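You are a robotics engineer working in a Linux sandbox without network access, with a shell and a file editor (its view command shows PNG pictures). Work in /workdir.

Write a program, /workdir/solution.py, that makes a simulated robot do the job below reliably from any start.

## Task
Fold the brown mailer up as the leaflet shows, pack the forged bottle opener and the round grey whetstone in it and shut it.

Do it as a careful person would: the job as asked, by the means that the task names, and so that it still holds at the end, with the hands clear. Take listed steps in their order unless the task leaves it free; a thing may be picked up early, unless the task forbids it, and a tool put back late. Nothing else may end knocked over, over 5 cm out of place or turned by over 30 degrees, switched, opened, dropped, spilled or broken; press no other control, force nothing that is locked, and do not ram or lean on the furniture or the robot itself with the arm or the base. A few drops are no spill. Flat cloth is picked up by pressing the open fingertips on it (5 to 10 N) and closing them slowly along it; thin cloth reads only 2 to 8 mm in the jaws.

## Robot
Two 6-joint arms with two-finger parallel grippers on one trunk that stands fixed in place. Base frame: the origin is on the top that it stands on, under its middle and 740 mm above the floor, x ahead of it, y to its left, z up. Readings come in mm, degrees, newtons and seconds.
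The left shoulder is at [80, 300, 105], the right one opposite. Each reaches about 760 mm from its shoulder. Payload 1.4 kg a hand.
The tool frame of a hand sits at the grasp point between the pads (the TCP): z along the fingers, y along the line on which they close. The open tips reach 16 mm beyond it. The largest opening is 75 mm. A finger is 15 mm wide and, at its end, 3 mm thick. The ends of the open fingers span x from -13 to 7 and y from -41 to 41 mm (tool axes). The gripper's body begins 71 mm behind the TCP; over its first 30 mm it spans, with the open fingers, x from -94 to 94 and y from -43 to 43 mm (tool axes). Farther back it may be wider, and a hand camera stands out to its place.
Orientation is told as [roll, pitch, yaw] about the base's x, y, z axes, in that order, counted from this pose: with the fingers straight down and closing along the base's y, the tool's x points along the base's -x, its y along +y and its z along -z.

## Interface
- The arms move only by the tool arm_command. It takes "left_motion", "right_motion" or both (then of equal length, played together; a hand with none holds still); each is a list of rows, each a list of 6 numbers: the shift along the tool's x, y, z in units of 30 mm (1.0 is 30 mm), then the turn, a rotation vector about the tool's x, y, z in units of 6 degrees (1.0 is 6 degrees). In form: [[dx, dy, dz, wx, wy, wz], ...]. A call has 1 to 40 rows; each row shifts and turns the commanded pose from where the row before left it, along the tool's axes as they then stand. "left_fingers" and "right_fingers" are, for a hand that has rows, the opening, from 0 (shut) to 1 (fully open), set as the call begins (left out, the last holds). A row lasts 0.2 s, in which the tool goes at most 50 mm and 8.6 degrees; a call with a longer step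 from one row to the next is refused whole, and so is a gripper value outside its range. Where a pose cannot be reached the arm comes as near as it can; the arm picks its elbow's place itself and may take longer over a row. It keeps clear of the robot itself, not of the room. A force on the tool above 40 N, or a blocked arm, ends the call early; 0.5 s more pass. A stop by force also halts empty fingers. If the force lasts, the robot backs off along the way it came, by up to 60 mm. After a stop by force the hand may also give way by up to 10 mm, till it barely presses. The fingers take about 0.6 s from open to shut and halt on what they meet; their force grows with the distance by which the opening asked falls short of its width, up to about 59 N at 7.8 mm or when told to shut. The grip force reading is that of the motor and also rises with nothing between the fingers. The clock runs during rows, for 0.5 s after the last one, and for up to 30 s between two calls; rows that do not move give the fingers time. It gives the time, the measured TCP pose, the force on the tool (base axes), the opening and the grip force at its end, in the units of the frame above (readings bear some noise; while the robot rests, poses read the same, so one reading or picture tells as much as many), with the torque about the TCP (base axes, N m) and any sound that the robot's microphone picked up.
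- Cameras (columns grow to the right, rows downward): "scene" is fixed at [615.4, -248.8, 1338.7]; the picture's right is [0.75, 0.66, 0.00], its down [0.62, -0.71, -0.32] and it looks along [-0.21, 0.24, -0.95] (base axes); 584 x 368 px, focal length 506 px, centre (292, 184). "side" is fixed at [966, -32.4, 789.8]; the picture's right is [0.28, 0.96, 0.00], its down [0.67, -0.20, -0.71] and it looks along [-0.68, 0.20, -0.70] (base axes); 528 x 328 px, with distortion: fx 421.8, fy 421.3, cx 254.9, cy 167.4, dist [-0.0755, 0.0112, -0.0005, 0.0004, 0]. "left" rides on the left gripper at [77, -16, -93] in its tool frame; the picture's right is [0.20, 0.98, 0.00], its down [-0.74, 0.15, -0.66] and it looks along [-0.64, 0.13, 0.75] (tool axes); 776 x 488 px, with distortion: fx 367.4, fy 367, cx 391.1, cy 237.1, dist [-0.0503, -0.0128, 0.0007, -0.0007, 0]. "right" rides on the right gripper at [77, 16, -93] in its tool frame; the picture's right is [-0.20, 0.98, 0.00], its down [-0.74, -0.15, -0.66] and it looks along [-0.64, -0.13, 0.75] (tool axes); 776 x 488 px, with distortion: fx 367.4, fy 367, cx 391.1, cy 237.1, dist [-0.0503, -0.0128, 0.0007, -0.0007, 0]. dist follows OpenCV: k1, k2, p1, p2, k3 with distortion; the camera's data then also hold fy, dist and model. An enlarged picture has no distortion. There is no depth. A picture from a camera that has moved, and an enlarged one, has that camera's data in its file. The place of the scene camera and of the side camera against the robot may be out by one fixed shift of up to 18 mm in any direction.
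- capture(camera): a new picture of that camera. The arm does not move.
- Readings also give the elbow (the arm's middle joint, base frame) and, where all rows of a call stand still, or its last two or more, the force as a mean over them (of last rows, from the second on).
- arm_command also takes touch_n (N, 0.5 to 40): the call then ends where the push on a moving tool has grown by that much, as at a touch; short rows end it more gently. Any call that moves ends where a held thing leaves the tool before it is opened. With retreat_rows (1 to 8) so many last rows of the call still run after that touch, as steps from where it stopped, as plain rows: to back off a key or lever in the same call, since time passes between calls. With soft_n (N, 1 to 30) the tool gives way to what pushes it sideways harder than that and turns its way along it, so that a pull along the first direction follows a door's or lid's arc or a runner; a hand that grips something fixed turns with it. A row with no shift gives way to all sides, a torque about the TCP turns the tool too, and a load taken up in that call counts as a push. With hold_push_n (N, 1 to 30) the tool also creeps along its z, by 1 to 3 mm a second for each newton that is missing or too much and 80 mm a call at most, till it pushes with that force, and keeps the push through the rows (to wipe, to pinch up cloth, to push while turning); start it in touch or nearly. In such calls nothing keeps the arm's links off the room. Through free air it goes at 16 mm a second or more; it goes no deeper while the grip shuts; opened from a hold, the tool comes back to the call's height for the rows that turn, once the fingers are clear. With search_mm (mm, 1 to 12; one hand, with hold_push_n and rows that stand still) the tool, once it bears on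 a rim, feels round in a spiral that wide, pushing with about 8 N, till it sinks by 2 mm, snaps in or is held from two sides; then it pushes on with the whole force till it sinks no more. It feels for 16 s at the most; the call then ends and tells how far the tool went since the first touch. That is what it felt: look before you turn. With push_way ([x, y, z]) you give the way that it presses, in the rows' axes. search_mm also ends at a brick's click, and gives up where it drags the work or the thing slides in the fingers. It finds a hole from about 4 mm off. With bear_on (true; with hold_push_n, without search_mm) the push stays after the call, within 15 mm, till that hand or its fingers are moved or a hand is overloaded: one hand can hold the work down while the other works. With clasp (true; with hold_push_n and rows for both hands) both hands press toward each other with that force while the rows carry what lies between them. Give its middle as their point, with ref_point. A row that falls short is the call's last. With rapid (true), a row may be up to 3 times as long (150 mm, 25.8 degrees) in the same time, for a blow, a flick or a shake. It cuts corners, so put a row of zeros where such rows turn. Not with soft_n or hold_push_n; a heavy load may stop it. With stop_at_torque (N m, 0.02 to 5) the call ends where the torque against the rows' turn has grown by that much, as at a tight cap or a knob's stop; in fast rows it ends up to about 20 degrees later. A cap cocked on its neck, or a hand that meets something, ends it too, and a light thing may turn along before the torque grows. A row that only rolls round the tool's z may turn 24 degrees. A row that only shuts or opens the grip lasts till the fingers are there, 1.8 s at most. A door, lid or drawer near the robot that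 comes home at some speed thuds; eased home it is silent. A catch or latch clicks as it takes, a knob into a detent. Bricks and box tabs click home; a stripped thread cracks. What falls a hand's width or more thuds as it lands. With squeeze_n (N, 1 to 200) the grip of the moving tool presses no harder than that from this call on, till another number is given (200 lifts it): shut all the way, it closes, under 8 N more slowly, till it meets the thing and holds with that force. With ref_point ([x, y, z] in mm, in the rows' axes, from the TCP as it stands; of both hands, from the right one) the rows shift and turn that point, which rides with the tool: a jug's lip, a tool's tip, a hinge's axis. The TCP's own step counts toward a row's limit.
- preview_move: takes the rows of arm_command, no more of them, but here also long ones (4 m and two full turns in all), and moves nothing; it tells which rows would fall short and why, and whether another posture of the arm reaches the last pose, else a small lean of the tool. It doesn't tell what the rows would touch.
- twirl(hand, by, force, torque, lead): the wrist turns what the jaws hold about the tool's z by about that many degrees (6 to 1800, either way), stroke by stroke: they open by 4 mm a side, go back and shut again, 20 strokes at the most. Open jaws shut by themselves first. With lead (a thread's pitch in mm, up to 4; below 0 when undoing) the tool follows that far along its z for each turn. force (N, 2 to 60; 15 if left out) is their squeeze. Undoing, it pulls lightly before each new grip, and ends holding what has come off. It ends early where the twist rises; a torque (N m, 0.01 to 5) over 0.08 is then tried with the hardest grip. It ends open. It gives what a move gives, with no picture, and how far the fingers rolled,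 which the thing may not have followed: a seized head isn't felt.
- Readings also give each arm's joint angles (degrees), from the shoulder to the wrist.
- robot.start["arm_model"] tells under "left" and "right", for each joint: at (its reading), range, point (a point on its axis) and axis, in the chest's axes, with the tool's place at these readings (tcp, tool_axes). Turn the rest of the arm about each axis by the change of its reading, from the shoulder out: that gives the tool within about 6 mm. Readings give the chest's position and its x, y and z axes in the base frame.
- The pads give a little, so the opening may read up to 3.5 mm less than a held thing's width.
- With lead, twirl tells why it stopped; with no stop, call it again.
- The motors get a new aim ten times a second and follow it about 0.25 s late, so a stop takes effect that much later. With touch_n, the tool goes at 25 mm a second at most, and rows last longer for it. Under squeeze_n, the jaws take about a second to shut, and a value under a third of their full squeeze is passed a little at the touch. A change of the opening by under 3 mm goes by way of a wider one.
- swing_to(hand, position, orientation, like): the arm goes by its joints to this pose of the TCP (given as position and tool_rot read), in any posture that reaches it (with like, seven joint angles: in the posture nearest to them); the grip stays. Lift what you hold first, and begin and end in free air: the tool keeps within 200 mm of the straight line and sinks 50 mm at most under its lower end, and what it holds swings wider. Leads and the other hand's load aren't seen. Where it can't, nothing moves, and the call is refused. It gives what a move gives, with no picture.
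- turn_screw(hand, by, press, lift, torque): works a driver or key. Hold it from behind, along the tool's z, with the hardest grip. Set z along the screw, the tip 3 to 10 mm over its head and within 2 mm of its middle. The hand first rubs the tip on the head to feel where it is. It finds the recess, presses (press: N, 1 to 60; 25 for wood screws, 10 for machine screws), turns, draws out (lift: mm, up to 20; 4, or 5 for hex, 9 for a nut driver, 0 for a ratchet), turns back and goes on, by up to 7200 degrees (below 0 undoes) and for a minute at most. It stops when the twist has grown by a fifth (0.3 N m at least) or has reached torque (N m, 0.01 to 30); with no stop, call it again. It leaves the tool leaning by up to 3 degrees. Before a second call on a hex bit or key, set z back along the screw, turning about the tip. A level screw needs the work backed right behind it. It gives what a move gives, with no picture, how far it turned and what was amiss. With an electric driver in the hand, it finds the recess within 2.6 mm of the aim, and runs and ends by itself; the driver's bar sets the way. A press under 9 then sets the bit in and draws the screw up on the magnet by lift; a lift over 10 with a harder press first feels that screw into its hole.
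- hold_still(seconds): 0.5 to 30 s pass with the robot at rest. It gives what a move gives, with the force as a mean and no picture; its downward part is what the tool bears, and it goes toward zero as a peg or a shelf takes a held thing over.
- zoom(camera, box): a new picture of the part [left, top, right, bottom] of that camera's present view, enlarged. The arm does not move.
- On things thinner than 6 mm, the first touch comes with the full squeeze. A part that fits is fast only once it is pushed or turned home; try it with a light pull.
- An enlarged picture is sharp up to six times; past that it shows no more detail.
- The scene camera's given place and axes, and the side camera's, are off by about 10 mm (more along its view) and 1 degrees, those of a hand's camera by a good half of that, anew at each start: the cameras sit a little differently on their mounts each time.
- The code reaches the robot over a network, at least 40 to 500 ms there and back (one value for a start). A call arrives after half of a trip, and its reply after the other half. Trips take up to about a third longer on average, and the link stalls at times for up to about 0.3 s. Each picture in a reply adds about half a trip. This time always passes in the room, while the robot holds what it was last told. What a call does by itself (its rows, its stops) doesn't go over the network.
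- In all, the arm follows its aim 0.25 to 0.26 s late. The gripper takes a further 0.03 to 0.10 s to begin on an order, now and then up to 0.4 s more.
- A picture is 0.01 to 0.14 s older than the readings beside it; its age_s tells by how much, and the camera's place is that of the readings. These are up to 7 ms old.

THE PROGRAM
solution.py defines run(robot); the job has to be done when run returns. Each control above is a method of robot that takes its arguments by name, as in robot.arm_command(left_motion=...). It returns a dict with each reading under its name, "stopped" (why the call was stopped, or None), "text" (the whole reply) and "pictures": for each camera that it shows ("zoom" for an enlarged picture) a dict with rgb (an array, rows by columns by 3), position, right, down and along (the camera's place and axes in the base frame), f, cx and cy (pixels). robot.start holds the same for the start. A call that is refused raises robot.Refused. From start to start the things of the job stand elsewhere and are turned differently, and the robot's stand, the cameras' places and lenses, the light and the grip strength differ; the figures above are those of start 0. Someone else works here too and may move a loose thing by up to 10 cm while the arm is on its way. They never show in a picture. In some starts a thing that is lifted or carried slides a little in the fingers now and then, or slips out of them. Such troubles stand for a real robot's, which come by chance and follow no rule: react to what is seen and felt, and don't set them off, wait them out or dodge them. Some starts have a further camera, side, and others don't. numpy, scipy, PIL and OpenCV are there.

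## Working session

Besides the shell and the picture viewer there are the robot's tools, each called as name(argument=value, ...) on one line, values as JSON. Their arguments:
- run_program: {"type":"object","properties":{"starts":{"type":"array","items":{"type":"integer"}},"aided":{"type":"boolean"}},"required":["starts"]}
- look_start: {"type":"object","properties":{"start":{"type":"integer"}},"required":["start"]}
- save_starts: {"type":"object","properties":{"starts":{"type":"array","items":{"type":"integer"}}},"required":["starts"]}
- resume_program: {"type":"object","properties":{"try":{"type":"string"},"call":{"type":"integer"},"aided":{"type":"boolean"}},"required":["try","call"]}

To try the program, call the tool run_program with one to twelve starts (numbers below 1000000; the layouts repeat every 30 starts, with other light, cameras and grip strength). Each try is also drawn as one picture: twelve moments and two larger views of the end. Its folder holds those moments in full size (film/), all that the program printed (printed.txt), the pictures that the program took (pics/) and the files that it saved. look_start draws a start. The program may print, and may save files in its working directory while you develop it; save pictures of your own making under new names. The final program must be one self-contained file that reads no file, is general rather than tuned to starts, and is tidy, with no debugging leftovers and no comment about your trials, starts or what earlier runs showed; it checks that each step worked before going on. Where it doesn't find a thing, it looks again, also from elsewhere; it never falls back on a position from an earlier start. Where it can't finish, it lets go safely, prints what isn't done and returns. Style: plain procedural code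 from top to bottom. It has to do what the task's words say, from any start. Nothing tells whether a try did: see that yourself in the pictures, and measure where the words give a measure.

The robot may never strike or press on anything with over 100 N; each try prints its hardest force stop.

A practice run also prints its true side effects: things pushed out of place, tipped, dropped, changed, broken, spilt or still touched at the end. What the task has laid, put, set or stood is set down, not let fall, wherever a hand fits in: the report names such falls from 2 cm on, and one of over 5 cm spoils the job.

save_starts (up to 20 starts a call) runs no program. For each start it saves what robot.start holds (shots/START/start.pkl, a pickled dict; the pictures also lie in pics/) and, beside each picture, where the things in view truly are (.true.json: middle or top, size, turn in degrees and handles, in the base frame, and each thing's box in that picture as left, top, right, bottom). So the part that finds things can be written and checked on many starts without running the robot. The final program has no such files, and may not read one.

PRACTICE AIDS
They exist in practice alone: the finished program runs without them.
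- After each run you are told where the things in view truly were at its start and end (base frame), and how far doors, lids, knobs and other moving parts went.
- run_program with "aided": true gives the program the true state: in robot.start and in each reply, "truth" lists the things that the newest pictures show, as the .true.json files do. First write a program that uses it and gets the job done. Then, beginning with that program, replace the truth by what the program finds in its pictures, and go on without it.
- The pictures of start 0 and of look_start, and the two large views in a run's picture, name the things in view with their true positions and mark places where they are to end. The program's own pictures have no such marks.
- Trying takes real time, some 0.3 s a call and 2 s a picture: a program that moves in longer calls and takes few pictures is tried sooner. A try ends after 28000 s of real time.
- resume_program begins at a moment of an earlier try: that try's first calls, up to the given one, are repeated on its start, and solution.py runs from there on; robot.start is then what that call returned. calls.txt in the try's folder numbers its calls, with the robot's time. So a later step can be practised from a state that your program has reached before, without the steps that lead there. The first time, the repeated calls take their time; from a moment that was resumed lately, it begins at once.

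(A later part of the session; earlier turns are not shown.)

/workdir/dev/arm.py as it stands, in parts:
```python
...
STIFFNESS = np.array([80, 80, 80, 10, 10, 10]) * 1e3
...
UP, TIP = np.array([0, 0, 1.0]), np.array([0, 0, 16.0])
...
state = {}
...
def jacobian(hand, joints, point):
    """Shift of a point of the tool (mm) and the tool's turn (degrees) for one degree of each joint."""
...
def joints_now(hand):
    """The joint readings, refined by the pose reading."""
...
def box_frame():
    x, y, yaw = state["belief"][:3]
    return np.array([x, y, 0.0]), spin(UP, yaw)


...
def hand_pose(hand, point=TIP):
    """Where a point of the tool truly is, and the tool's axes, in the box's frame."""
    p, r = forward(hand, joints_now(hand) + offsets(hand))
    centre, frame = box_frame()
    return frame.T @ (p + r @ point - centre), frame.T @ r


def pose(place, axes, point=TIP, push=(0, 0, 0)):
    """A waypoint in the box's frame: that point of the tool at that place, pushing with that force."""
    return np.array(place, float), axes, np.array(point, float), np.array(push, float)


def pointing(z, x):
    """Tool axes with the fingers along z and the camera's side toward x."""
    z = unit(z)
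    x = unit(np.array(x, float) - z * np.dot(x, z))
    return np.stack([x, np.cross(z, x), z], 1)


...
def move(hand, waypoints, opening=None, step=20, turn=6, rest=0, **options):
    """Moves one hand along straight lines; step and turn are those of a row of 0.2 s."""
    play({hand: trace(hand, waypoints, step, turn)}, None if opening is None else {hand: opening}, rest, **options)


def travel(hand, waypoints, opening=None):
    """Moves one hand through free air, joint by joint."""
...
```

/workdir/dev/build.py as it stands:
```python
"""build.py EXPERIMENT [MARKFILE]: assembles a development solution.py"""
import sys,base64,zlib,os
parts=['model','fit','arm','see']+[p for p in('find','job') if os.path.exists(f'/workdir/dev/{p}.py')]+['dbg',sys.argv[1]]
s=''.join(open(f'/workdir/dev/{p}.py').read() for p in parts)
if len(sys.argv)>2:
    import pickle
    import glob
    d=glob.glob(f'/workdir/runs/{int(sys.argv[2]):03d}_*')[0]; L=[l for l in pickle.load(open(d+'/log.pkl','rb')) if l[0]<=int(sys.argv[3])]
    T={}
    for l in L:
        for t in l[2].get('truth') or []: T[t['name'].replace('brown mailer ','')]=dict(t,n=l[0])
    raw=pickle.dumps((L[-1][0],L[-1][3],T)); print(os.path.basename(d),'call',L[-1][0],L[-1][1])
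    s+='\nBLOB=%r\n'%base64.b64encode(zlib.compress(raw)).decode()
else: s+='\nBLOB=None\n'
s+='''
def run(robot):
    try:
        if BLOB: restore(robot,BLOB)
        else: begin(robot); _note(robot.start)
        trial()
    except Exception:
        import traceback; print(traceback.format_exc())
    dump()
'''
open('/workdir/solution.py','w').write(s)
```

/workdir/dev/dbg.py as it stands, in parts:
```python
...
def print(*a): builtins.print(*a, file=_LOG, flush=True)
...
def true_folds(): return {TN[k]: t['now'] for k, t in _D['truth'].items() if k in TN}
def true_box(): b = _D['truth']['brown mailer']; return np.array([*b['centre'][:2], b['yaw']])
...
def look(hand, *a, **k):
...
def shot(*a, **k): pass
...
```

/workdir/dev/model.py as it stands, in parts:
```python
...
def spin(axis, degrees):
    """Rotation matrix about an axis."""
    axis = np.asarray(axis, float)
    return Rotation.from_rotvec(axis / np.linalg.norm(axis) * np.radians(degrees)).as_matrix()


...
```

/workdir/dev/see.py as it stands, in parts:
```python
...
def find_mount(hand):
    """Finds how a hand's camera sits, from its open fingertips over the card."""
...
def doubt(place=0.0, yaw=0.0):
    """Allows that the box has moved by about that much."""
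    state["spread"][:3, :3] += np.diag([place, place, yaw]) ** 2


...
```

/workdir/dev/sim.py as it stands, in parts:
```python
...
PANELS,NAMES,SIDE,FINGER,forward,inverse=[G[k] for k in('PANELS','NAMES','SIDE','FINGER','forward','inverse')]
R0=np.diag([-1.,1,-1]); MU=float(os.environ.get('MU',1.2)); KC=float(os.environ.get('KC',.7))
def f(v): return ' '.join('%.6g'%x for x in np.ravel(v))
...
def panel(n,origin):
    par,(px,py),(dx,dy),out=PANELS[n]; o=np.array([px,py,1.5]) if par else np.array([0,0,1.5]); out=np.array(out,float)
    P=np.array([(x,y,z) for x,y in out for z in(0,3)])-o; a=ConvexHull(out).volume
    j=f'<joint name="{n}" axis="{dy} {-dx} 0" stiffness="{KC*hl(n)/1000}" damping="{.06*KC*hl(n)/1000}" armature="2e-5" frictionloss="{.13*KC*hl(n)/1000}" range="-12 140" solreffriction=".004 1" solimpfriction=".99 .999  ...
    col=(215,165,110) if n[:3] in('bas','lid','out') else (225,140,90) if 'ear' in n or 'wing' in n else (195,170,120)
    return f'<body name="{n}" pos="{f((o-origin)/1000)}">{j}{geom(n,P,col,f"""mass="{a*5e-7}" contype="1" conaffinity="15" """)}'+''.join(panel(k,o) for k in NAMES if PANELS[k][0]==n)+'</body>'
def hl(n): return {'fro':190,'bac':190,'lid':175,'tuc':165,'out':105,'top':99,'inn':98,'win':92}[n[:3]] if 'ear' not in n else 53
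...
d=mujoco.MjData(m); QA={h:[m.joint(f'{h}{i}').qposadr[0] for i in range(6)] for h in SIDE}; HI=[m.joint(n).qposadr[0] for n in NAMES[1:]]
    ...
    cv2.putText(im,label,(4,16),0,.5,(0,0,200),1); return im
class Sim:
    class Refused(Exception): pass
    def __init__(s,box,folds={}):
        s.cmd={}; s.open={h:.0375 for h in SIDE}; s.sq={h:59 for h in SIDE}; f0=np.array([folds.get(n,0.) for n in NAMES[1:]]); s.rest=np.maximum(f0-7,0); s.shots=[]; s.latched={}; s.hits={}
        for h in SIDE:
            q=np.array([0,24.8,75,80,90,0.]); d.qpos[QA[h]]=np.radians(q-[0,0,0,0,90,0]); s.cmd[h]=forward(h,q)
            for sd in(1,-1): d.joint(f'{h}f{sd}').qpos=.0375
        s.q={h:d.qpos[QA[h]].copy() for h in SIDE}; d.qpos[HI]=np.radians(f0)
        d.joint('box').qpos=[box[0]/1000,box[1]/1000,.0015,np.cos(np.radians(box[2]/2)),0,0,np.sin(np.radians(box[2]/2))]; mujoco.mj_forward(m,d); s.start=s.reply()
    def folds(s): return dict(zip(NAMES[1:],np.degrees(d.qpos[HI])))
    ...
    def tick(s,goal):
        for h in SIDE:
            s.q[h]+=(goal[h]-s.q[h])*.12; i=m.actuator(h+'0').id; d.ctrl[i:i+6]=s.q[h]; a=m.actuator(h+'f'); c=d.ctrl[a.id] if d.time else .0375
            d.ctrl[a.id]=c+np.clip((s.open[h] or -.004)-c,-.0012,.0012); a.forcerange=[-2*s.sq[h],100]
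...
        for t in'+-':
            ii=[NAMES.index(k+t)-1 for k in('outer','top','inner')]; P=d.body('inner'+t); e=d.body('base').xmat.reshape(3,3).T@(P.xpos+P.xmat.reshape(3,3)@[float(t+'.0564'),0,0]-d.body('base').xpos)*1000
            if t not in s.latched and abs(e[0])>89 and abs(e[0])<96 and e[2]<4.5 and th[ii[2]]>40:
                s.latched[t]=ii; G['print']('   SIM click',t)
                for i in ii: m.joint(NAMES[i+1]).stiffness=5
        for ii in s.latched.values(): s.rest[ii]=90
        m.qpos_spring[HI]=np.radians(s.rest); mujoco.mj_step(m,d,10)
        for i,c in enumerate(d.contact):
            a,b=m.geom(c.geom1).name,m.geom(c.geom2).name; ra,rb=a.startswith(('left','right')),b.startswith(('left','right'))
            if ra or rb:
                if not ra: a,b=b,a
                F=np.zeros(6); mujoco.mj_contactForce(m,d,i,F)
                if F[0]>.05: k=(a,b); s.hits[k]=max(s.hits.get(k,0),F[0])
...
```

```bash
cd /workdir && python3 - <<'E'
s=open('dev/sim.py').read()
s=s.replace("KC=float(os.environ.get('KC',1.0))","KC=float(os.environ.get('KC',.7))")
s=s.replace('frictionloss="{.01*KC*hl(n)/1000}"/>','frictionloss="{.13*KC*hl(n)/1000}" range="-12 140" solreffriction=".004 1" solimpfriction=".99 .999 .001" solreflimit=".004 1"/>').replace('damping="{.03*KC','damping="{.06*KC')
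a=s.index("def springback"); b=s.index("class Sim:"); s=s[:a]+s[b:]
s=s.replace("s.rest=np.array([folds.get(n,0.) for n in NAMES[1:]]); s.peak=s.rest*1.3;","f0=np.array([folds.get(n,0.) for n in NAMES[1:]]); s.rest=np.maximum(f0-7,0);").replace("d.qpos[HI]=np.radians(s.rest)\n","d.qpos[HI]=np.radians(f0)\n")
a=s.index("        th=np.degrees(d.qpos[HI]); s.peak"); b=s.index("        for t in'+-':\n            ii=")
s=s[:a]+"        th=np.degrees(d.qpos[HI]); want=.62*(th-18); s.rest=np.maximum(s.rest,want-5); s.rest+=np.maximum(want-s.rest,0)*.02/1.5\n"+s[b:]
open('dev/sim.py','w').write(s)
s=open('dev/dbg.py').read()
s+='''def force(h):
    q = joints_now(h); dq = state['goal'][h] + state['extra'][h] - q
    return box_frame()[1].T @ np.linalg.lstsq(np.degrees(jacobian(h, q, TIP)[:3]).T[:5] / STIFFNESS[:5, None], np.radians(dq)[:5], rcond=None)[0]
'''
open('dev/dbg.py','w').write(s)
E
cat > dev/e10.py <<'E'
def trial():
    state['belief'][:3]=true_box(); state['spread'][:3,:3]=np.diag([.5,.5,.5])**2
    h='left'; V=pointing((0,0,-1),(1,0,0))
    travel(h,[pose((0,20,45),V)],75); print(find_mount(h)); look(h,reaches=(40,24,12,6,4,3))
    def fr(t):
        p,R=hand_pose(h); print(t,'t%.0f'%state['reply']['time'],p,'yaw %.1f'%np.degrees(np.arctan2(R[1,0],R[0,0])),'F',force(h),true_box(),true_folds().get('back'))
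    P=(0,0,-12)
    move(h,[pose((0,10,12),V),pose((0,10,1),V),pose((0,10,1),V,push=P)],step=8); fr('press')
    for y in (30,50,70,90): move(h,[pose((0,y,1),V,push=P)],step=6); fr(y)
    for a in (-15,-30,-45,-60): move(h,[pose((0,90,1),spin(UP,a)@V,push=P)],turn=4); fr(a)
    p,R=hand_pose(h); move(h,[pose(p,R,push=P),pose(p,R),pose(p+[0,0,40],R)],step=10); fr('up')
    state['belief'][:3]=true_box(); travel(h,[pose((128,0,40),V)]); doubt(1,1); look(h)
    move(h,[pose((128,0,12),V),pose((128,0,1),V),pose((128,0,1),V,push=P)],step=8); fr('press')
    for a in (-15,-30,-45): move(h,[pose(spin(UP,a)@[128,0,1],spin(UP,a)@V,push=P)],turn=3); fr(a)
    p,R=hand_pose(h); move(h,[pose(p,R,push=P),pose(p,R),pose(p+[0,0,40],R)],step=10); fr('up')
E
python3 dev/build.py e10 && python3 dev/sim.py 375 115 79
```

```text
True
press t8 [ 0.5 10.6  2.8] yaw 0.0 F [  0.   -0.3 -13. ] [375. 115.  79.] 0.029685170085079347
30 t10 [-0.4 12.   5.3] yaw -0.9 F [ -0.5   1.4 -12.3] [374.9 115.   79. ] 0.16765592107792648
50 t12 [-0.9 13.9  8.2] yaw -1.1 F [ -1.4   3.5 -11.3] [374.3 114.9  78.9] 0.10721996146486064
70 t13 [-5.3 30.1  8.7] yaw -1.4 F [ -1.1   4.  -11.1] [360.  114.1  79. ] 0.06216197173227663
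90 t15 [-8.7 48.8  8.9] yaw -1.5 F [ -0.8   4.  -11.2] [343.9 114.3  79.1] 0.060072528952123935
-15 t17 [-18.3  54.4   8.6] yaw -16.4 F [  0.7   3.2 -11.3] [343.3 114.5  79.1] 0.05562066743582391
-30 t18 [-26.   61.6   8.3] yaw -31.7 F [  2.1   2.  -11.7] [343.1 114.7  79.1] 0.04743259312215659
-45 t20 [-31.1  70.    8.1] yaw -47.0 F [  3.3   0.5 -12.4] [343.  115.   79.1] 0.05434048499069578
-60 t22 [-33.3  79.3   7.8] yaw -62.4 F [  3.9  -1.  -13.5] [343.1 115.5  79.1] 0.05470067205623249
up t25 [-33.8  79.3  47.7] yaw -62.7 F [ 0.1 -0.   0.1] [343.2 115.6  79.1] 2.3018249904013863e-05
press t30 [128.3   0.8   2.7] yaw 0.4 F [  0.2  -0.3 -13.2] [343.2 115.6  79.1] -0.0016143528200365806
-15 t32 [136.5  -4.2   6.8] yaw -12.9 F [ -0.6  -2.6 -17. ] [343.5 115.5  79.1] -0.04663206367993323
-30 t34 [142.1 -13.1  10.8] yaw -26.5 F [ -2.7  -4.2 -19.1] [343.9 115.1  78.9] -0.05987946594035086
Traceback (most recent call last):
  File "solution", line 649, in run
  File "solution", line 640, in trial
  File "solution", line 435, in move
  File "solution", line 380, in trace
Stuck: the left arm cannot reach its way

 sim 34 s, real 5 s
```

```bash
cd /workdir; ls; ls dev; wc -l dev/*.py; cat dev/model.py
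```

```text
dev
pics
runs
shots
solution.py
start0
tmp
an.py
arm.py
build.py
dbg.py
dry.py
e1.py
e10.py
e2.py
e3.py
e4.py
e5.py
e6.py
e7.py
e8.py
e9.py
fit.py
kin.py
last.sh
lib0.py
model.py
see.py
sheet.py
sim.py
util.py
vt.py
   12 dev/an.py
  219 dev/arm.py
   25 dev/build.py
   51 dev/dbg.py
   29 dev/dry.py
   22 dev/e1.py
   15 dev/e10.py
   17 dev/e2.py
   17 dev/e3.py
   30 dev/e4.py
   15 dev/e5.py
   13 dev/e6.py
   16 dev/e7.py
   21 dev/e8.py
   17 dev/e9.py
  100 dev/fit.py
   24 dev/kin.py
   98 dev/lib0.py
  133 dev/model.py
  123 dev/see.py
    9 dev/sheet.py
  140 dev/sim.py
   27 dev/util.py
   24 dev/vt.py
 1197 total
import numpy as np
import cv2
from scipy.optimize import least_squares
from scipy.spatial.transform import Rotation


def spin(axis, degrees):
    """Rotation matrix about an axis."""
    axis = np.asarray(axis, float)
    return Rotation.from_rotvec(axis / np.linalg.norm(axis) * np.radians(degrees)).as_matrix()


def unit(v):
    v = np.asarray(v, float)
    return v / np.linalg.norm(v)


def mirrored(half):
    """A whole outline from its half on the +x side."""
    return half + [(-x, y) for x, y in reversed(half)]


# The mailer's cut, lying flat: x along the box, y toward the lid. A panel has a
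# parent, a point on its crease, the way it lies from that crease, and an outline.
CARD = 3.0
PANELS = {
    "base": (None, (0, 0), (0, 1), mirrored([(98.3, -52.5), (98.3, 52.5)])),
    "front": ("base", (0, -52.5), (0, -1), mirrored([(95.2, -111.1), (95.2, -52.5)])),
    "back": ("base", (0, 52.5), (0, 1), mirrored([(95.2, 52.5), (95.2, 111.4)])),
    "lid": ("back", (0, 111.4), (0, 1), mirrored([(87.6, 111.4), (87.6, 213.3)])),
    "tuck": ("lid", (0, 213.3), (0, 1), mirrored(
        [(82.4, 213.3), (82.4, 245), (80.4, 254), (74.5, 261.5), (61.5, 265.5)])),
}
EAR = [(95.2, 55.5), (139.7, 55.8), (142.9, 58.9), (142.9, 93.2), (118.2, 107.5), (95.2, 109)]
for tag, sx in (("+", 1), ("-", -1)):
    for name, parent, crease, outline in (
            ("front ear", "front", 95.2, [(x, -y) for x, y in reversed(EAR)]),
            ("back ear", "back", 95.2, EAR),
            ("outer", "base", 98.3, [(98.3, -53.4), (157.4, -53.5), (157.4, 53.5), (98.3, 53.4)]),
            ("top", "outer" + tag, 157.4, [(157.4, -49.6), (164.1, -49.3), (164.1, 49.3), (157.4, 49.6)]),
            ("inner", "top" + tag, 164.1, [(164.1, -49.3), (220.5, -46.5), (220.5, 46.5), (164.1, 49.3)]),
            ("wing", "lid", 87.6, [(87.6, 114), (96.5, 115.3), (111.4, 124.2), (124.8, 138.6),
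                                   (136.6, 157.1), (136.7, 188.3), (87.6, 206.1)])):
        PANELS[name + tag] = (parent, (sx * crease, 0), (sx, 0), [(sx * x, y) for x, y in outline][::sx])
NAMES = list(PANELS)
SLOTS = [[(sx * 89.2, sy * 16.5), (sx * 94, sy * 16.5), (sx * 94, sy * 38.5), (sx * 89.2, sy * 38.5)][::-sx * sy]
         for sx in (1, -1) for sy in (1, -1)]
NOTCH = [(-10.8 * np.cos(a), -111.1 + 10.8 * np.sin(a)) for a in np.linspace(0.1, np.pi - 0.1, 6)]


def panel_frames(folds):
    """Each panel's turn and shift from the flat cut, for fold angles in degrees."""
    turns, shifts = np.tile(np.eye(3), (len(NAMES), 1, 1)), np.zeros((len(NAMES), 3))
    for i, name in enumerate(NAMES[1:], 1):
        parent, (px, py), (dx, dy), _ = PANELS[name]
        j, a = NAMES.index(parent), np.radians(folds.get(name, 0.0))
        k = np.array([[0, 0, -dx], [0, 0, -dy], [dx, dy, 0.0]])
        turn = np.eye(3) + np.sin(a) * k + (1 - np.cos(a)) * k @ k
        pivot = np.array([px, py, CARD / 2])
        turns[i], shifts[i] = turns[j] @ turn, shifts[j] + turns[j] @ (pivot - turn @ pivot)
    return turns, shifts


def inside(name, xy, margin=0.0):
    """Which flat points lie within a panel's outline."""
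    a = np.array(PANELS[name][3], float)
    e = np.roll(a, -1, 0) - a
    n = np.stack([e[:, 1], -e[:, 0]], 1) / np.linalg.norm(e, axis=1)[:, None]
    return np.all(xy @ n.T - np.sum(a * n, 1) < margin, axis=-1)


def edge_samples(step):
    """Points along cut edges and creases: panel, place, outward normal, panel beyond a crease or -1."""
    rows = []
    loops = [(i, PANELS[name][3] + PANELS[name][3][:1]) for i, name in enumerate(NAMES)]
    loops += [(0, slot + slot[:1]) for slot in SLOTS] + [(1, NOTCH)]
    for i, loop in loops:
        for a, b in zip(np.array(loop[:-1], float), np.array(loop[1:], float)):
            length = np.linalg.norm(b - a)
            normal = np.array([b[1] - a[1], a[0] - b[0]]) / length
            count = int(round(length / step))
            for t in (np.arange(count) + 0.5) / max(count, 1):
                p = a + t * (b - a)
                beyond = [j for j, other in enumerate(NAMES) if j != i and inside(other, p + 0.7 * normal)]
                if NAMES[i] == "front" and loop is not NOTCH and p[1] < -110 and abs(p[0]) < 12:
                    continue
                if beyond and PANELS[NAMES[beyond[0]]][0] != NAMES[i]:
                    continue
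                rows.append((i, *p, *normal, beyond[0] if beyond else -1))
    rows = np.array(rows)
    return rows[:, 0].astype(int), rows[:, 1:3], rows[:, 3:5], rows[:, 5].astype(int)


def project(pic, points):
    """Pixels of points, and their depths."""
    d = (np.asarray(points, float) - pic["position"]) @ np.stack([pic["right"], pic["down"], pic["along"]], 1)
    z = np.maximum(d[..., 2], 1e-3)
    x, y = d[..., 0] / z, d[..., 1] / z
    if "dist" in pic:
        k1, k2, p1, p2, k3 = pic["dist"]
        r2 = np.minimum(x * x + y * y, 2.2)
        k = 1 + r2 * (k1 + r2 * (k2 + r2 * k3))
        x, y = x * k + 2 * p1 * x * y + p2 * (r2 + 2 * x * x), y * k + p1 * (r2 + 2 * y * y) + 2 * p2 * x * y
    return np.stack([pic["cx"] + pic["f"] * x, pic["cy"] + pic.get("fy", pic["f"]) * y], -1), d[..., 2]


def rays(pic, pixels):
    """Directions in which pixels look."""
    k = np.array([[pic["f"], 0, pic["cx"]], [0, pic.get("fy", pic["f"]), pic["cy"]], [0, 0, 1]], float)
    xy = cv2.undistortPoints(np.asarray(pixels, float).reshape(-1, 1, 2), k, np.asarray(pic.get("dist", np.zeros(5)), float))[:, 0]
    return xy[:, :1] * pic["right"] + xy[:, 1:] * pic["down"] + pic["along"]


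def moved(pic, turn, shift, about):
    """The picture with its camera turned about a point and shifted."""
    out = dict(pic)
    out["position"] = about + turn @ (pic["position"] - about) + shift
    for key in ("right", "down", "along"):
        out[key] = turn @ pic[key]
    return out


def sample(image, uv):
    """Values of an image at pixels of any shape."""
    flat = uv.reshape(-1, uv.shape[-2], 2).astype(np.float32)
    out = cv2.remap(image, flat[..., 0], flat[..., 1], cv2.INTER_LINEAR, borderMode=cv2.BORDER_REPLICATE)
    return out.reshape(uv.shape[:-1] + image.shape[2:])


def tint(rgb):
    """Log brightness and two log colour ratios."""
    g = np.log(rgb.astype(np.float32) + 6)
    return np.stack([g.mean(-1), g[..., 0] - g[..., 1], g[..., 1] - g[..., 2]], -1)
```

```bash
cd /workdir; cat dev/arm.py
```

```text
# The arms: joint ranges, stiffness (N mm per radian) and link lengths.
SIDE = {"left": 1, "right": -1}
RANGE = np.array([[-148, 173], [-88, 118], [2, 175], [-88, 88], [2, 178], [-118, 118]], float)
STIFFNESS = np.array([80, 80, 80, 10, 10, 10]) * 1e3
UPPER, FORE, FORE_BEND, WRIST, TOOL = 264.0, 252.24, np.radians(13.76), 74.0, np.array([44.1, 0, 165.9])
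UP, TIP = np.array([0, 0, 1.0]), np.array([0, 0, 16.0])
FINGER = [(16, -5, 5, 0, 2.5), (0, -13, 7, 0, 4.5), (-10, -24, 7, 0, 6.5), (-20, -35, 7, 0, 10),
          (-35, -52, 8, 0, 16.5), (-57, -85, 10, 0, 26)]
state = {}


def about(i, angle):
    """Rotation about the x, y or z axis, in radians."""
    m, j, k = np.eye(3), (i + 1) % 3, (i + 2) % 3
    m[j, j] = m[k, k] = np.cos(angle)
    m[k, j], m[j, k] = np.sin(angle), -np.sin(angle)
    return m


def turn_of(matrix):
    """Rotation vector in degrees."""
    return np.degrees(Rotation.from_matrix(matrix).as_rotvec())


def forward(hand, joints):
    """Place and axes of the TCP."""
    s, q = SIDE[hand], np.radians(joints)
    a, b, c = q[1], q[1] + q[2] - FORE_BEND, q[1] + q[2] + q[3]
    swing = about(2, -s * q[0])
    wrist = swing @ [20 + UPPER * np.sin(a) + FORE * np.sin(b) + WRIST * np.sin(c), 0,
                     UPPER * np.cos(a) + FORE * np.cos(b) + WRIST * np.cos(c)] + [60, 300 * s, 105]
    axes = swing @ about(1, c) @ about(0, -s * (q[4] - np.pi / 2)) @ about(2, -s * q[5])
    return wrist + axes @ TOOL, axes


def inverse(hand, place, axes):
    """Joint angles for a pose of the TCP, and by how much they stay within reach."""
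    s = SIDE[hand]
    w = place - axes @ TOOL - [60, 300 * s, 105]
    swing = np.arctan2(w[1], w[0])
    m = about(2, -swing) @ axes
    pitch = np.arctan2(m[0, 2], m[2, 2]) % (2 * np.pi)
    r, z = np.hypot(w[0], w[1]) - 20 - WRIST * np.sin(pitch), w[2] - WRIST * np.cos(pitch)
    bend = np.arccos(np.clip((r * r + z * z - UPPER ** 2 - FORE ** 2) / (2 * UPPER * FORE), -1, 1))
    lift = np.arctan2(r, z) - np.arctan2(FORE * np.sin(bend), UPPER + FORE * np.cos(bend))
    q = np.degrees([-s * swing, lift, bend + FORE_BEND, pitch - lift - bend - FORE_BEND,
                    np.pi / 2 - s * np.arcsin(np.clip(-m[1, 2], -1, 1)), -s * np.arctan2(m[1, 0], m[1, 1])])
    return q, min(np.min(q - RANGE[:, 0]), np.min(RANGE[:, 1] - q), UPPER + FORE - np.hypot(r, z))


def jacobian(hand, joints, point):
    """Shift of a point of the tool (mm) and the tool's turn (degrees) for one degree of each joint."""
    place, axes = forward(hand, joints)
    columns = []
    for step in np.eye(6) * 0.01:
        p, r = forward(hand, joints + step)
        d = r @ axes.T
        columns.append(np.r_[p + r @ point - place - axes @ point, np.degrees([d[2, 1], d[0, 2], d[1, 0]])] / 0.01)
    return np.array(columns).T


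def call(name, **arguments):
    """One call to the robot; keeps the newest readings."""
    reply = getattr(state["robot"], name)(**arguments)
    if "left_position" in reply:
        state["reply"] = reply
    return reply


def joints_read(hand):
    return np.delete(np.array(state["reply"][hand + "_joint angles"], float), 2)


def joints_now(hand):
    """The joint readings, refined by the pose reading."""
    reply = state["reply"]
    axes = Rotation.from_euler("xyz", reply[hand + "_tool_rot"], degrees=True).as_matrix() @ np.diag([-1.0, 1, -1])
    q = joints_read(hand)
    p, r = forward(hand, q)
    slope = jacobian(hand, q, np.zeros(3))
    miss = np.r_[reply[hand + "_position"] - p, turn_of(axes @ r.T)]
    weight = np.diag([1, 1, 1, 4, 4, 4]) / 0.3 ** 2
    return q + np.linalg.solve(slope.T @ weight @ slope + np.eye(6) / 0.12 ** 2, slope.T @ weight @ miss)


def offsets(hand):
    """By how much the true joint angles differ from their readings."""
    return state["belief"][3:9] if hand == "left" else state["belief"][9:15]


def box_frame():
    x, y, yaw = state["belief"][:3]
    return np.array([x, y, 0.0]), spin(UP, yaw)


def width(hand):
    return state["reply"][hand + "_width"]


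def hand_pose(hand, point=TIP):
    """Where a point of the tool truly is, and the tool's axes, in the box's frame."""
    p, r = forward(hand, joints_now(hand) + offsets(hand))
    centre, frame = box_frame()
    return frame.T @ (p + r @ point - centre), frame.T @ r


def pose(place, axes, point=TIP, push=(0, 0, 0)):
    """A waypoint in the box's frame: that point of the tool at that place, pushing with that force."""
    return np.array(place, float), axes, np.array(point, float), np.array(push, float)


def pointing(z, x):
    """Tool axes with the fingers along z and the camera's side toward x."""
    z = unit(z)
    x = unit(np.array(x, float) - z * np.dot(x, z))
    return np.stack([x, np.cross(z, x), z], 1)


def solve(hand, waypoint):
    """Joint readings at a waypoint, the extra aim that gives its push, and the room left in reach."""
    place, axes, point, push = waypoint
    centre, frame = box_frame()
    q, room = inverse(hand, centre + frame @ (place - axes @ point), frame @ axes)
    extra = np.zeros(6)
    if push.any():
        extra = np.degrees(np.degrees(jacobian(hand, q, point)[:3].T @ (frame @ push)) / STIFFNESS)
    q = q - offsets(hand)
    return q, extra, min(room, inverse(hand, *forward(hand, q + extra))[1])


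def trace(hand, waypoints, step, turn):
    """Joint goals and extra aims, one for each row, along straight lines through the waypoints."""
    p, r = forward(hand, state["goal"][hand] + offsets(hand))
    centre, frame = box_frame()
    p, r, had, out = frame.T @ (p - centre), frame.T @ r, state["extra"][hand], []
    for place, axes, point, push in waypoints:
        start, rotation = p + r @ point, turn_of(axes @ r.T)
        extra = solve(hand, (place, axes, point, push))[1]
        count = int(np.ceil(max(np.linalg.norm(place - start) / step, np.linalg.norm(rotation) / turn,
                                np.abs(extra - had).max() / 2.5, 1)))
        for t in np.arange(1, count + 1) / count:
            between = Rotation.from_rotvec(np.radians(rotation * t)).as_matrix() @ r
            q, _, room = solve(hand, pose(start + t * (place - start), between, point))
            if room < 0:
                raise Stuck("the %s arm cannot reach its way" % hand)
            out.append((q, had + t * (extra - had)))
        p, r, had = place - axes @ point, axes, extra
    return out


def take_stock(hand):
    """Takes the measured pose as the commanded one, as the robot does at the start and after a stop."""
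    q = joints_now(hand)
    state["goal"][hand], state["aim"][hand] = q, forward(hand, q)
    state["extra"][hand], state["lead"][hand] = np.zeros(6), np.zeros(6)


def play(plans, fingers=None, rest=0, **options):
    """Runs joint goals on one or both arms, leading each joint by its friction."""
    fingers, count = fingers or {}, max(len(plan) for plan in plans.values())
    aims = {}
    for hand, plan in plans.items():
        plan = plan or [(state["goal"][hand], state["extra"][hand])]
        at, lead, aims[hand] = joints_now(hand), state["lead"][hand], []
        if state["extra"][hand].any():
            at = state["goal"][hand]
        for q, extra in plan + plan[-1:] * (max(count, 1) - len(plan)):
            moving = np.abs(q - at) > 0.1
            lead = np.where(moving, np.sign(q - at), lead)
            at = np.where(moving, q, at)
            aims[hand].append(np.clip(q + extra + lead * state["slack"][hand] + state["bias"][hand],
                                      RANGE[:, 0] + 0.5, RANGE[:, 1] - 0.5))
        state["goal"][hand], state["extra"][hand], state["lead"][hand] = *plan[-1], lead
    rows = {hand: [] for hand in plans}
    for i in range(max(count, 1)):
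        ends = {hand: forward(hand, aims[hand][i]) for hand in plans}
        parts = max(int(max(np.linalg.norm(ends[h][0] - state["aim"][h][0]) / 48,
                            np.linalg.norm(turn_of(state["aim"][h][1].T @ ends[h][1])) / 8.4)) + 1 for h in plans)
        for hand in plans:
            (p, r), (p1, r1) = state["aim"][hand], ends[hand]
            rotation = turn_of(r.T @ r1) / parts
            for _ in range(parts):
                rows[hand].append([float(v) for v in np.r_[r.T @ (p1 - p) / parts / 30, rotation / 6]])
                r = r @ Rotation.from_rotvec(np.radians(rotation)).as_matrix()
            state["aim"][hand] = ends[hand]
    for hand in plans:
        rows[hand] += [[0.0] * 6] * rest
    for first in range(0, len(rows[hand]), 40):
        arguments = {h + "_motion": rows[h][first:first + 40] for h in plans}
        arguments.update({h + "_fingers": float(np.clip(mm / 75, 0, 1)) for h, mm in fingers.items()})
        reply = call("arm_command", **arguments, **options)
        if reply["stopped"]:
            for hand in plans:
                take_stock(hand)
            raise Stuck("a move was stopped: %s" % reply["stopped"])


def move(hand, waypoints, opening=None, step=20, turn=6, rest=0, **options):
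    """Moves one hand along straight lines; step and turn are those of a row of 0.2 s."""
    play({hand: trace(hand, waypoints, step, turn)}, None if opening is None else {hand: opening}, rest, **options)


def travel(hand, waypoints, opening=None):
    """Moves one hand through free air, joint by joint."""
    q, plan = state["goal"][hand], []
    for waypoint in waypoints:
        goal, _, room = solve(hand, waypoint)
        if room < 0:
            raise Stuck("the %s arm cannot reach its goal" % hand)
        count = int(np.abs((goal - q) / [4, 4, 5, 6, 6, 8]).max()) + 2
        plan += [(q + (goal - q) * t, np.zeros(6)) for t in np.arange(1, count + 1) / count]
        q = goal
    play({hand: plan}, None if opening is None else {hand: opening})


class Stuck(Exception):
    """A step that cannot be done."""
```

```bash
cd /workdir; cat dev/see.py; cat dev/fit.py
```

```text
def finger_points(opening, side):
    """Corners of one finger in the tool's frame, section by section."""
    return np.array([[(x, side * (opening / 2 + y), z) for x in (x0, x1) for y in (y0, y1)] for z, x0, x1, y0, y1 in FINGER], float)


def tool_view(hand):
    """A new picture of a hand's camera, with the camera's place in the tool's frame."""
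    pic = dict(call("capture", camera=hand)["pictures"][hand])
    s = SIDE[hand]
    u, _, v = np.linalg.svd([[0.2028 * s, 0.9792, 0], [-0.7390, 0.1531 * s, -0.6561], [-0.6425, 0.1331 * s, 0.7547]])
    pic["right"], pic["down"], pic["along"] = u @ v
    pic["position"] = np.array([77.3, -15.7 * s, -93.2])
    return moved(pic, *state["mount"][hand], np.zeros(3))


def find_tip(pic, opening, side):
    """The middle of the last few pixels of a fingertip that is seen against the card."""
    tip, root = project(pic, [[3, side * (opening / 2 + 1.5), 16], [3, side * (opening / 2 + 4.5), -10]])[0]
    corner, ahead = tip.astype(int) - [60, 40], unit(tip - root)
    part = tint(cv2.GaussianBlur(pic["rgb"], (0, 0), 0.7))[corner[1]:corner[1] + 115, corner[0]:corner[0] + 120]
    warmth = cv2.GaussianBlur(part[..., 0] + part[..., 1] + part[..., 2], (0, 0), 1.0)
    level = (np.percentile(warmth, 3) + np.percentile(warmth, 60)) / 2
    blob = cv2.morphologyEx((warmth < level).astype(np.uint8), cv2.MORPH_OPEN, np.ones((5, 5), np.uint8))
    count, labels, stats, _ = cv2.connectedComponentsWithStats(blob)
    if count < 2:
        return None
    points = np.argwhere(labels == 1 + np.argmax(stats[1:, 4]))[:, ::-1]
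    end = points[np.argsort(points @ ahead)[-30:]].mean(0) + corner
    size = 4
    grid = (np.stack(np.meshgrid(*[np.arange(-16 * size, 16 * size + 1) / size] * 2), -1) + end)
    bright = sample(pic["rgb"].astype(np.float32), grid) @ np.array([0.6, 0.4, 0], np.float32)
    bright = cv2.GaussianBlur(bright, (0, 0), 2.0)
    near = np.linalg.norm(grid - end + 7 * ahead, axis=-1) < 3
    dark, light = np.median(bright[near]), np.median(bright[(grid - end) @ ahead > 7])
    if light < 1.25 * dark:
        return None
    blob = cv2.morphologyEx((bright < (dark + light) / 2).astype(np.uint8), cv2.MORPH_OPEN, np.ones((13, 13), np.uint8))
    labels = cv2.connectedComponents(blob)[1]
    points = grid[labels == np.median(labels[near])]
    return points[np.argsort(points @ ahead)[-70 * size * size:]].mean(0)


def find_mount(hand):
    """Finds how a hand's camera sits, from its open fingertips over the card."""
    state["mount"][hand] = np.eye(3), np.zeros(3)
    pic, opening = tool_view(hand), 75.0
    tips = [find_tip(pic, opening, side) for side in (-1, 1)]
    if tips[0] is None or tips[1] is None:
        return False
    marks = np.array([[TIP_MARK[0], side * (opening / 2 + TIP_MARK[1]), TIP_MARK[2]] for side in (-1, 1)])
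    spread, x = np.array([0.4, 0.4, 0.4, 6, 6, 6]), np.zeros(6)

    def mount(x):
        turn = Rotation.from_rotvec(np.radians(x[:3])).as_matrix()
        return turn, x[3:] + pic["position"] - turn @ pic["position"]

    def miss(x):
        return np.r_[(project(moved(pic, *mount(x), np.zeros(3)), marks)[0] - tips).ravel() / 0.5, x / spread]

    fit = least_squares(miss, x)
    state["mount"][hand] = mount(fit.x)
    return np.sum(fit.fun ** 2) < 60


TIP_MARK = (3.3, 1.8, 15.8)


def finger_mask(pic, opening):
    """Where the hand's own fingers are in its picture."""
    mask = np.zeros(pic["rgb"].shape[:2], np.uint8)
    for side in (-1, 1):
        sections = project(pic, finger_points(opening, side))[0]
        for a, b in zip(sections[:-1], sections[1:]):
            cv2.fillConvexPoly(mask, cv2.convexHull(np.clip(np.r_[a, b], -3000, 3000).astype(np.int32)), 1)
    mask[int(0.8 * len(mask)):] = 1
    return cv2.dilate(mask, np.ones((17, 17), np.uint8))


def doubt(place=0.0, yaw=0.0):
    """Allows that the box has moved by about that much."""
    state["spread"][:3, :3] += np.diag([place, place, yaw]) ** 2


def look(hand, loose=None, reaches=(24, 12, 6, 4, 3)):
    """Fits the mailer in a hand's picture; corrects the box's place, the arm's offsets and the loose folds."""
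    pic = tool_view(hand)
    block, q = finger_mask(pic, width(hand)), joints_now(hand)
    own = slice(3, 9) if hand == "left" else slice(9, 15)
    change = np.abs(q - state["looked"][hand]).max()
    state["spread"][own, own] += np.eye(6) * (0.1 + 0.01 * min(change, 60)) ** 2
    state["looked"][hand] = q
    tip, axes = hand_pose(hand)
    slope, frame = np.zeros((6, 15)), box_frame()[1]
    arm = jacobian(hand, q + offsets(hand), TIP)
    slope[:3, own], slope[3:, own] = frame.T @ arm[3:], frame.T @ arm[:3]
    slope[3:, :2], slope[2, 2], slope[3:, 2] = -frame.T[:, :2], -1, -np.radians(np.cross(UP, tip))
    expected = slope @ state["spread"] @ slope.T
    sd = np.sqrt(np.diag(expected))
    fit = fit_view(moved(pic, axes, tip - axes @ TIP, np.zeros(3)), state["folds"], loose or {},
                   2 * sd[:3] + 0.5, 2 * sd[3:] + 1.5, tip, reaches, block)
    if fit is None or fit["good"] < 40:
        return None
    gain = state["spread"] @ slope.T @ np.linalg.inv(expected + fit["cover"][:6, :6] + np.diag([0.1] * 3 + [0.2] * 3) ** 2)
    state["belief"] += gain @ fit["change"][:6]
    state["spread"] = (np.eye(15) - gain @ slope) @ state["spread"]
    state["folds"] = fit["folds"]
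    return fit


def begin(robot):
    state.update(robot=robot, reply=robot.start, belief=np.zeros(15), folds={},
                 spread=np.diag([15.0, 15, 2] + [0.7, 1, 1, 2.5, 2.5, 2.5] * 2) ** 2)
    for key in ("goal", "aim", "extra", "lead", "slack", "bias", "mount", "looked"):
        state[key] = {}
    for hand in SIDE:
        q = joints_now(hand)
        state["goal"][hand], state["looked"][hand], state["aim"][hand] = q, q, forward(hand, q)
        for key in ("extra", "lead", "bias"):
            state[key][hand] = np.zeros(6)
        state["slack"][hand] = np.array([0.33, 0.75, 0.5, 0.33, 0.5, 0.5])
        state["mount"][hand] = np.eye(3), np.zeros(3)


EDGES = edge_samples(4.0)


def hidden(eye, points, own, turns, shifts):
    """Which points (box frame) lie behind some panel other than their own."""
    out = np.zeros(len(points), bool)
    for i, name in enumerate(NAMES):
        e, p = (eye - shifts[i]) @ turns[i], (points - shifts[i]) @ turns[i]
        t = (CARD / 2 - e[2]) / np.where(np.abs(p[:, 2] - e[2]) < 1e-6, 1e-6, p[:, 2] - e[2])
        hit = e[:2] + t[:, None] * (p[:, :2] - e[:2])
        out |= (own != i) & (t > 0) & (t < 1) & inside(name, hit, 0.5) & (np.abs(p[:, 2] - CARD / 2) > 1.6)
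    return out


def fit_view(pic, folds, loose, turn_sd, shift_sd, about, reaches=(40, 24, 12, 6, 4, 3), block=None):
    """Fits a camera (given in the box's frame) and the loose folds {name: spread} to the edges in a picture."""
    panel, xy, normal, beyond = EDGES
    colour = tint(cv2.GaussianBlur(pic["rgb"], (0, 0), 0.8))
    height, width = colour.shape[:2]
    keys = list(loose)
    spread = np.concatenate([np.broadcast_to(turn_sd, 3), np.broadcast_to(shift_sd, 3), [loose[k] for k in keys]])
    x = np.zeros(len(spread))

    def state(x):
        turn = Rotation.from_rotvec(np.radians(x[:3])).as_matrix()
        return moved(pic, turn, x[3:6], about), {**folds, **{k: folds.get(k, 0) + d for k, d in zip(keys, x[6:])}}

    def place(x, flat, index):
        cam, f = state(x)
        turns, shifts = panel_frames(f)
        return project(cam, np.einsum("nij,nj->ni", turns[index], flat) + shifts[index])

    brown = None
    for reach in reaches:
        cam, f = state(x)
        turns, shifts = panel_frames(f)
        eyes = np.einsum("nji,nj->ni", turns, cam["position"] - shifts)
        face = np.where(eyes[:, 2] > CARD / 2, CARD, 0.0)
        flat = np.c_[xy, face[panel]]
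        uv, depth = place(x, flat, panel)
        along = place(x, flat + np.c_[-normal[:, 1], normal[:, 0], 0 * depth], panel)[0] - uv
        inward = place(x, flat - np.c_[normal, 0 * depth], panel)[0] - uv
        across = np.stack([along[:, 1], -along[:, 0]], 1) / (np.linalg.norm(along, axis=1)[:, None] + 1e-9)
        across *= -np.sign(np.sum(across * inward, 1))[:, None]
        scale = -np.sum(across * inward, 1)
        points = np.einsum("nij,nj->ni", turns[panel], flat) + shifts[panel]
        ok = (depth > 30) & (uv[:, 0] > 3) & (uv[:, 0] < width - 4) & (uv[:, 1] > 3) & (uv[:, 1] < height - 4)
        ok &= ~hidden(cam["position"], points, panel, turns, shifts) & (scale > 0.12 * pic["f"] / np.maximum(depth, 1))
        if block is not None:
            ok &= sample(block, uv[None])[0] == 0
        if ok.sum() < 12:
            return None
        index, flat, uv, across, scale, crease = panel[ok], flat[ok], uv[ok], across[ok], scale[ok], beyond[ok]
        steps = np.arange(-reach - 8, reach + 8.1, 1.0)
        line = sample(colour, uv[:, None] + across[:, None] * steps[None, :, None])
        if brown is None or reach < 20:
            within = sample(colour, (uv - across * np.minimum(8 * scale, 25)[:, None])[None])[0]
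            warm = within[within[:, 1] > 0.02]
            if len(warm) < 8:
                return None
            warm = warm[warm[:, 1] + warm[:, 2] >= np.percentile(warm[:, 1] + warm[:, 2], 40)]
            brown = np.median(warm, 0)
        like = np.clip(1.3 - np.hypot((line[..., 1] - brown[1]) / 0.16, (line[..., 2] - brown[2]) / 0.22), 0, 1)
        like *= np.clip((line[..., 0] - brown[0] + 1.3) / 0.4, 0, 1)
        n = 2 * reach + 1

        def mean(a, lo, hi):
            return np.mean([a[:, 8 + k:8 + k + n] for k in range(lo, hi + 1)], 0)

        wide = 7 if reach > 15 else 3
        card_in, card_out = mean(like, -wide, -1), mean(like, 1, wide)
        jump = mean(line, 1, 1) - mean(line, -1, -1)
        sharp = np.sqrt(jump[..., 0] ** 2 + 2 * jump[..., 1] ** 2 + 2 * jump[..., 2] ** 2)
        valley = np.minimum(mean(line[..., 0], -8, -5), mean(line[..., 0], 5, 8)) - mean(line[..., 0], -1, 1)
        bent = np.array([j >= 0 and abs(f.get(NAMES[j], 0)) > 20 for j in crease])
        cut = np.clip(card_in - card_out, 0, 1) if reach > 15 else np.minimum(sharp * 4, 1 + sharp / 4) * card_in
        score = np.where((crease < 0)[:, None], cut,
                         np.where(bent[:, None], np.minimum(sharp * 6, 1 + sharp / 4), np.clip(valley * 12, 0, 2)) * card_in * card_out)
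        offsets = steps[8:8 + n]
        best = np.argmax(score * np.exp(-0.5 * (offsets / reach) ** 2), 1)
        rows = np.arange(len(best))
        a, b, c = (score[rows, np.clip(best + k, 0, n - 1)] for k in (-1, 0, 1))
        found = offsets[best] + np.clip(0.5 * (a - c) / np.minimum(a - 2 * b + c, -1e-6), -0.5, 0.5)
        weight = np.clip((b - 0.2) / 0.5, 0, 1) * (best > 0) * (best < n - 1) * np.where(crease < 0, 1.0, 0.4)
        target = uv + across * found[:, None]
        for tight in (0.6, 0.35, 0.25):
            now = place(x, flat, index)[0]
            miss = np.sum((target - now) * across, 1)
            slope = np.stack([np.sum((place(x + 0.05 * e, flat, index)[0] - now) * across, 1) / 0.05 for e in np.eye(len(x))], 1)
            noise = max(tight * reach, 1.0)
            w = weight / (1 + (miss / noise) ** 2) ** 2 / (2.5 * noise) ** 2
            info = slope.T @ (slope * w[:, None]) + np.diag(1 / spread ** 2)
            x += np.linalg.solve(info, slope.T @ (w * miss) - x / spread ** 2)
    cam, f = state(x)
    good = (np.abs(miss) < 1.5) & (weight > 0.2)
    return {"camera": cam, "folds": f, "change": x, "cover": np.linalg.inv(info), "sd": np.sqrt(np.diag(np.linalg.inv(info))), "good": int(good.sum()),
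            "share": good.mean(), "seen": np.bincount(index, minlength=len(NAMES)),
            "hits": np.bincount(index[good], minlength=len(NAMES)), "marks": (now, good)}
```

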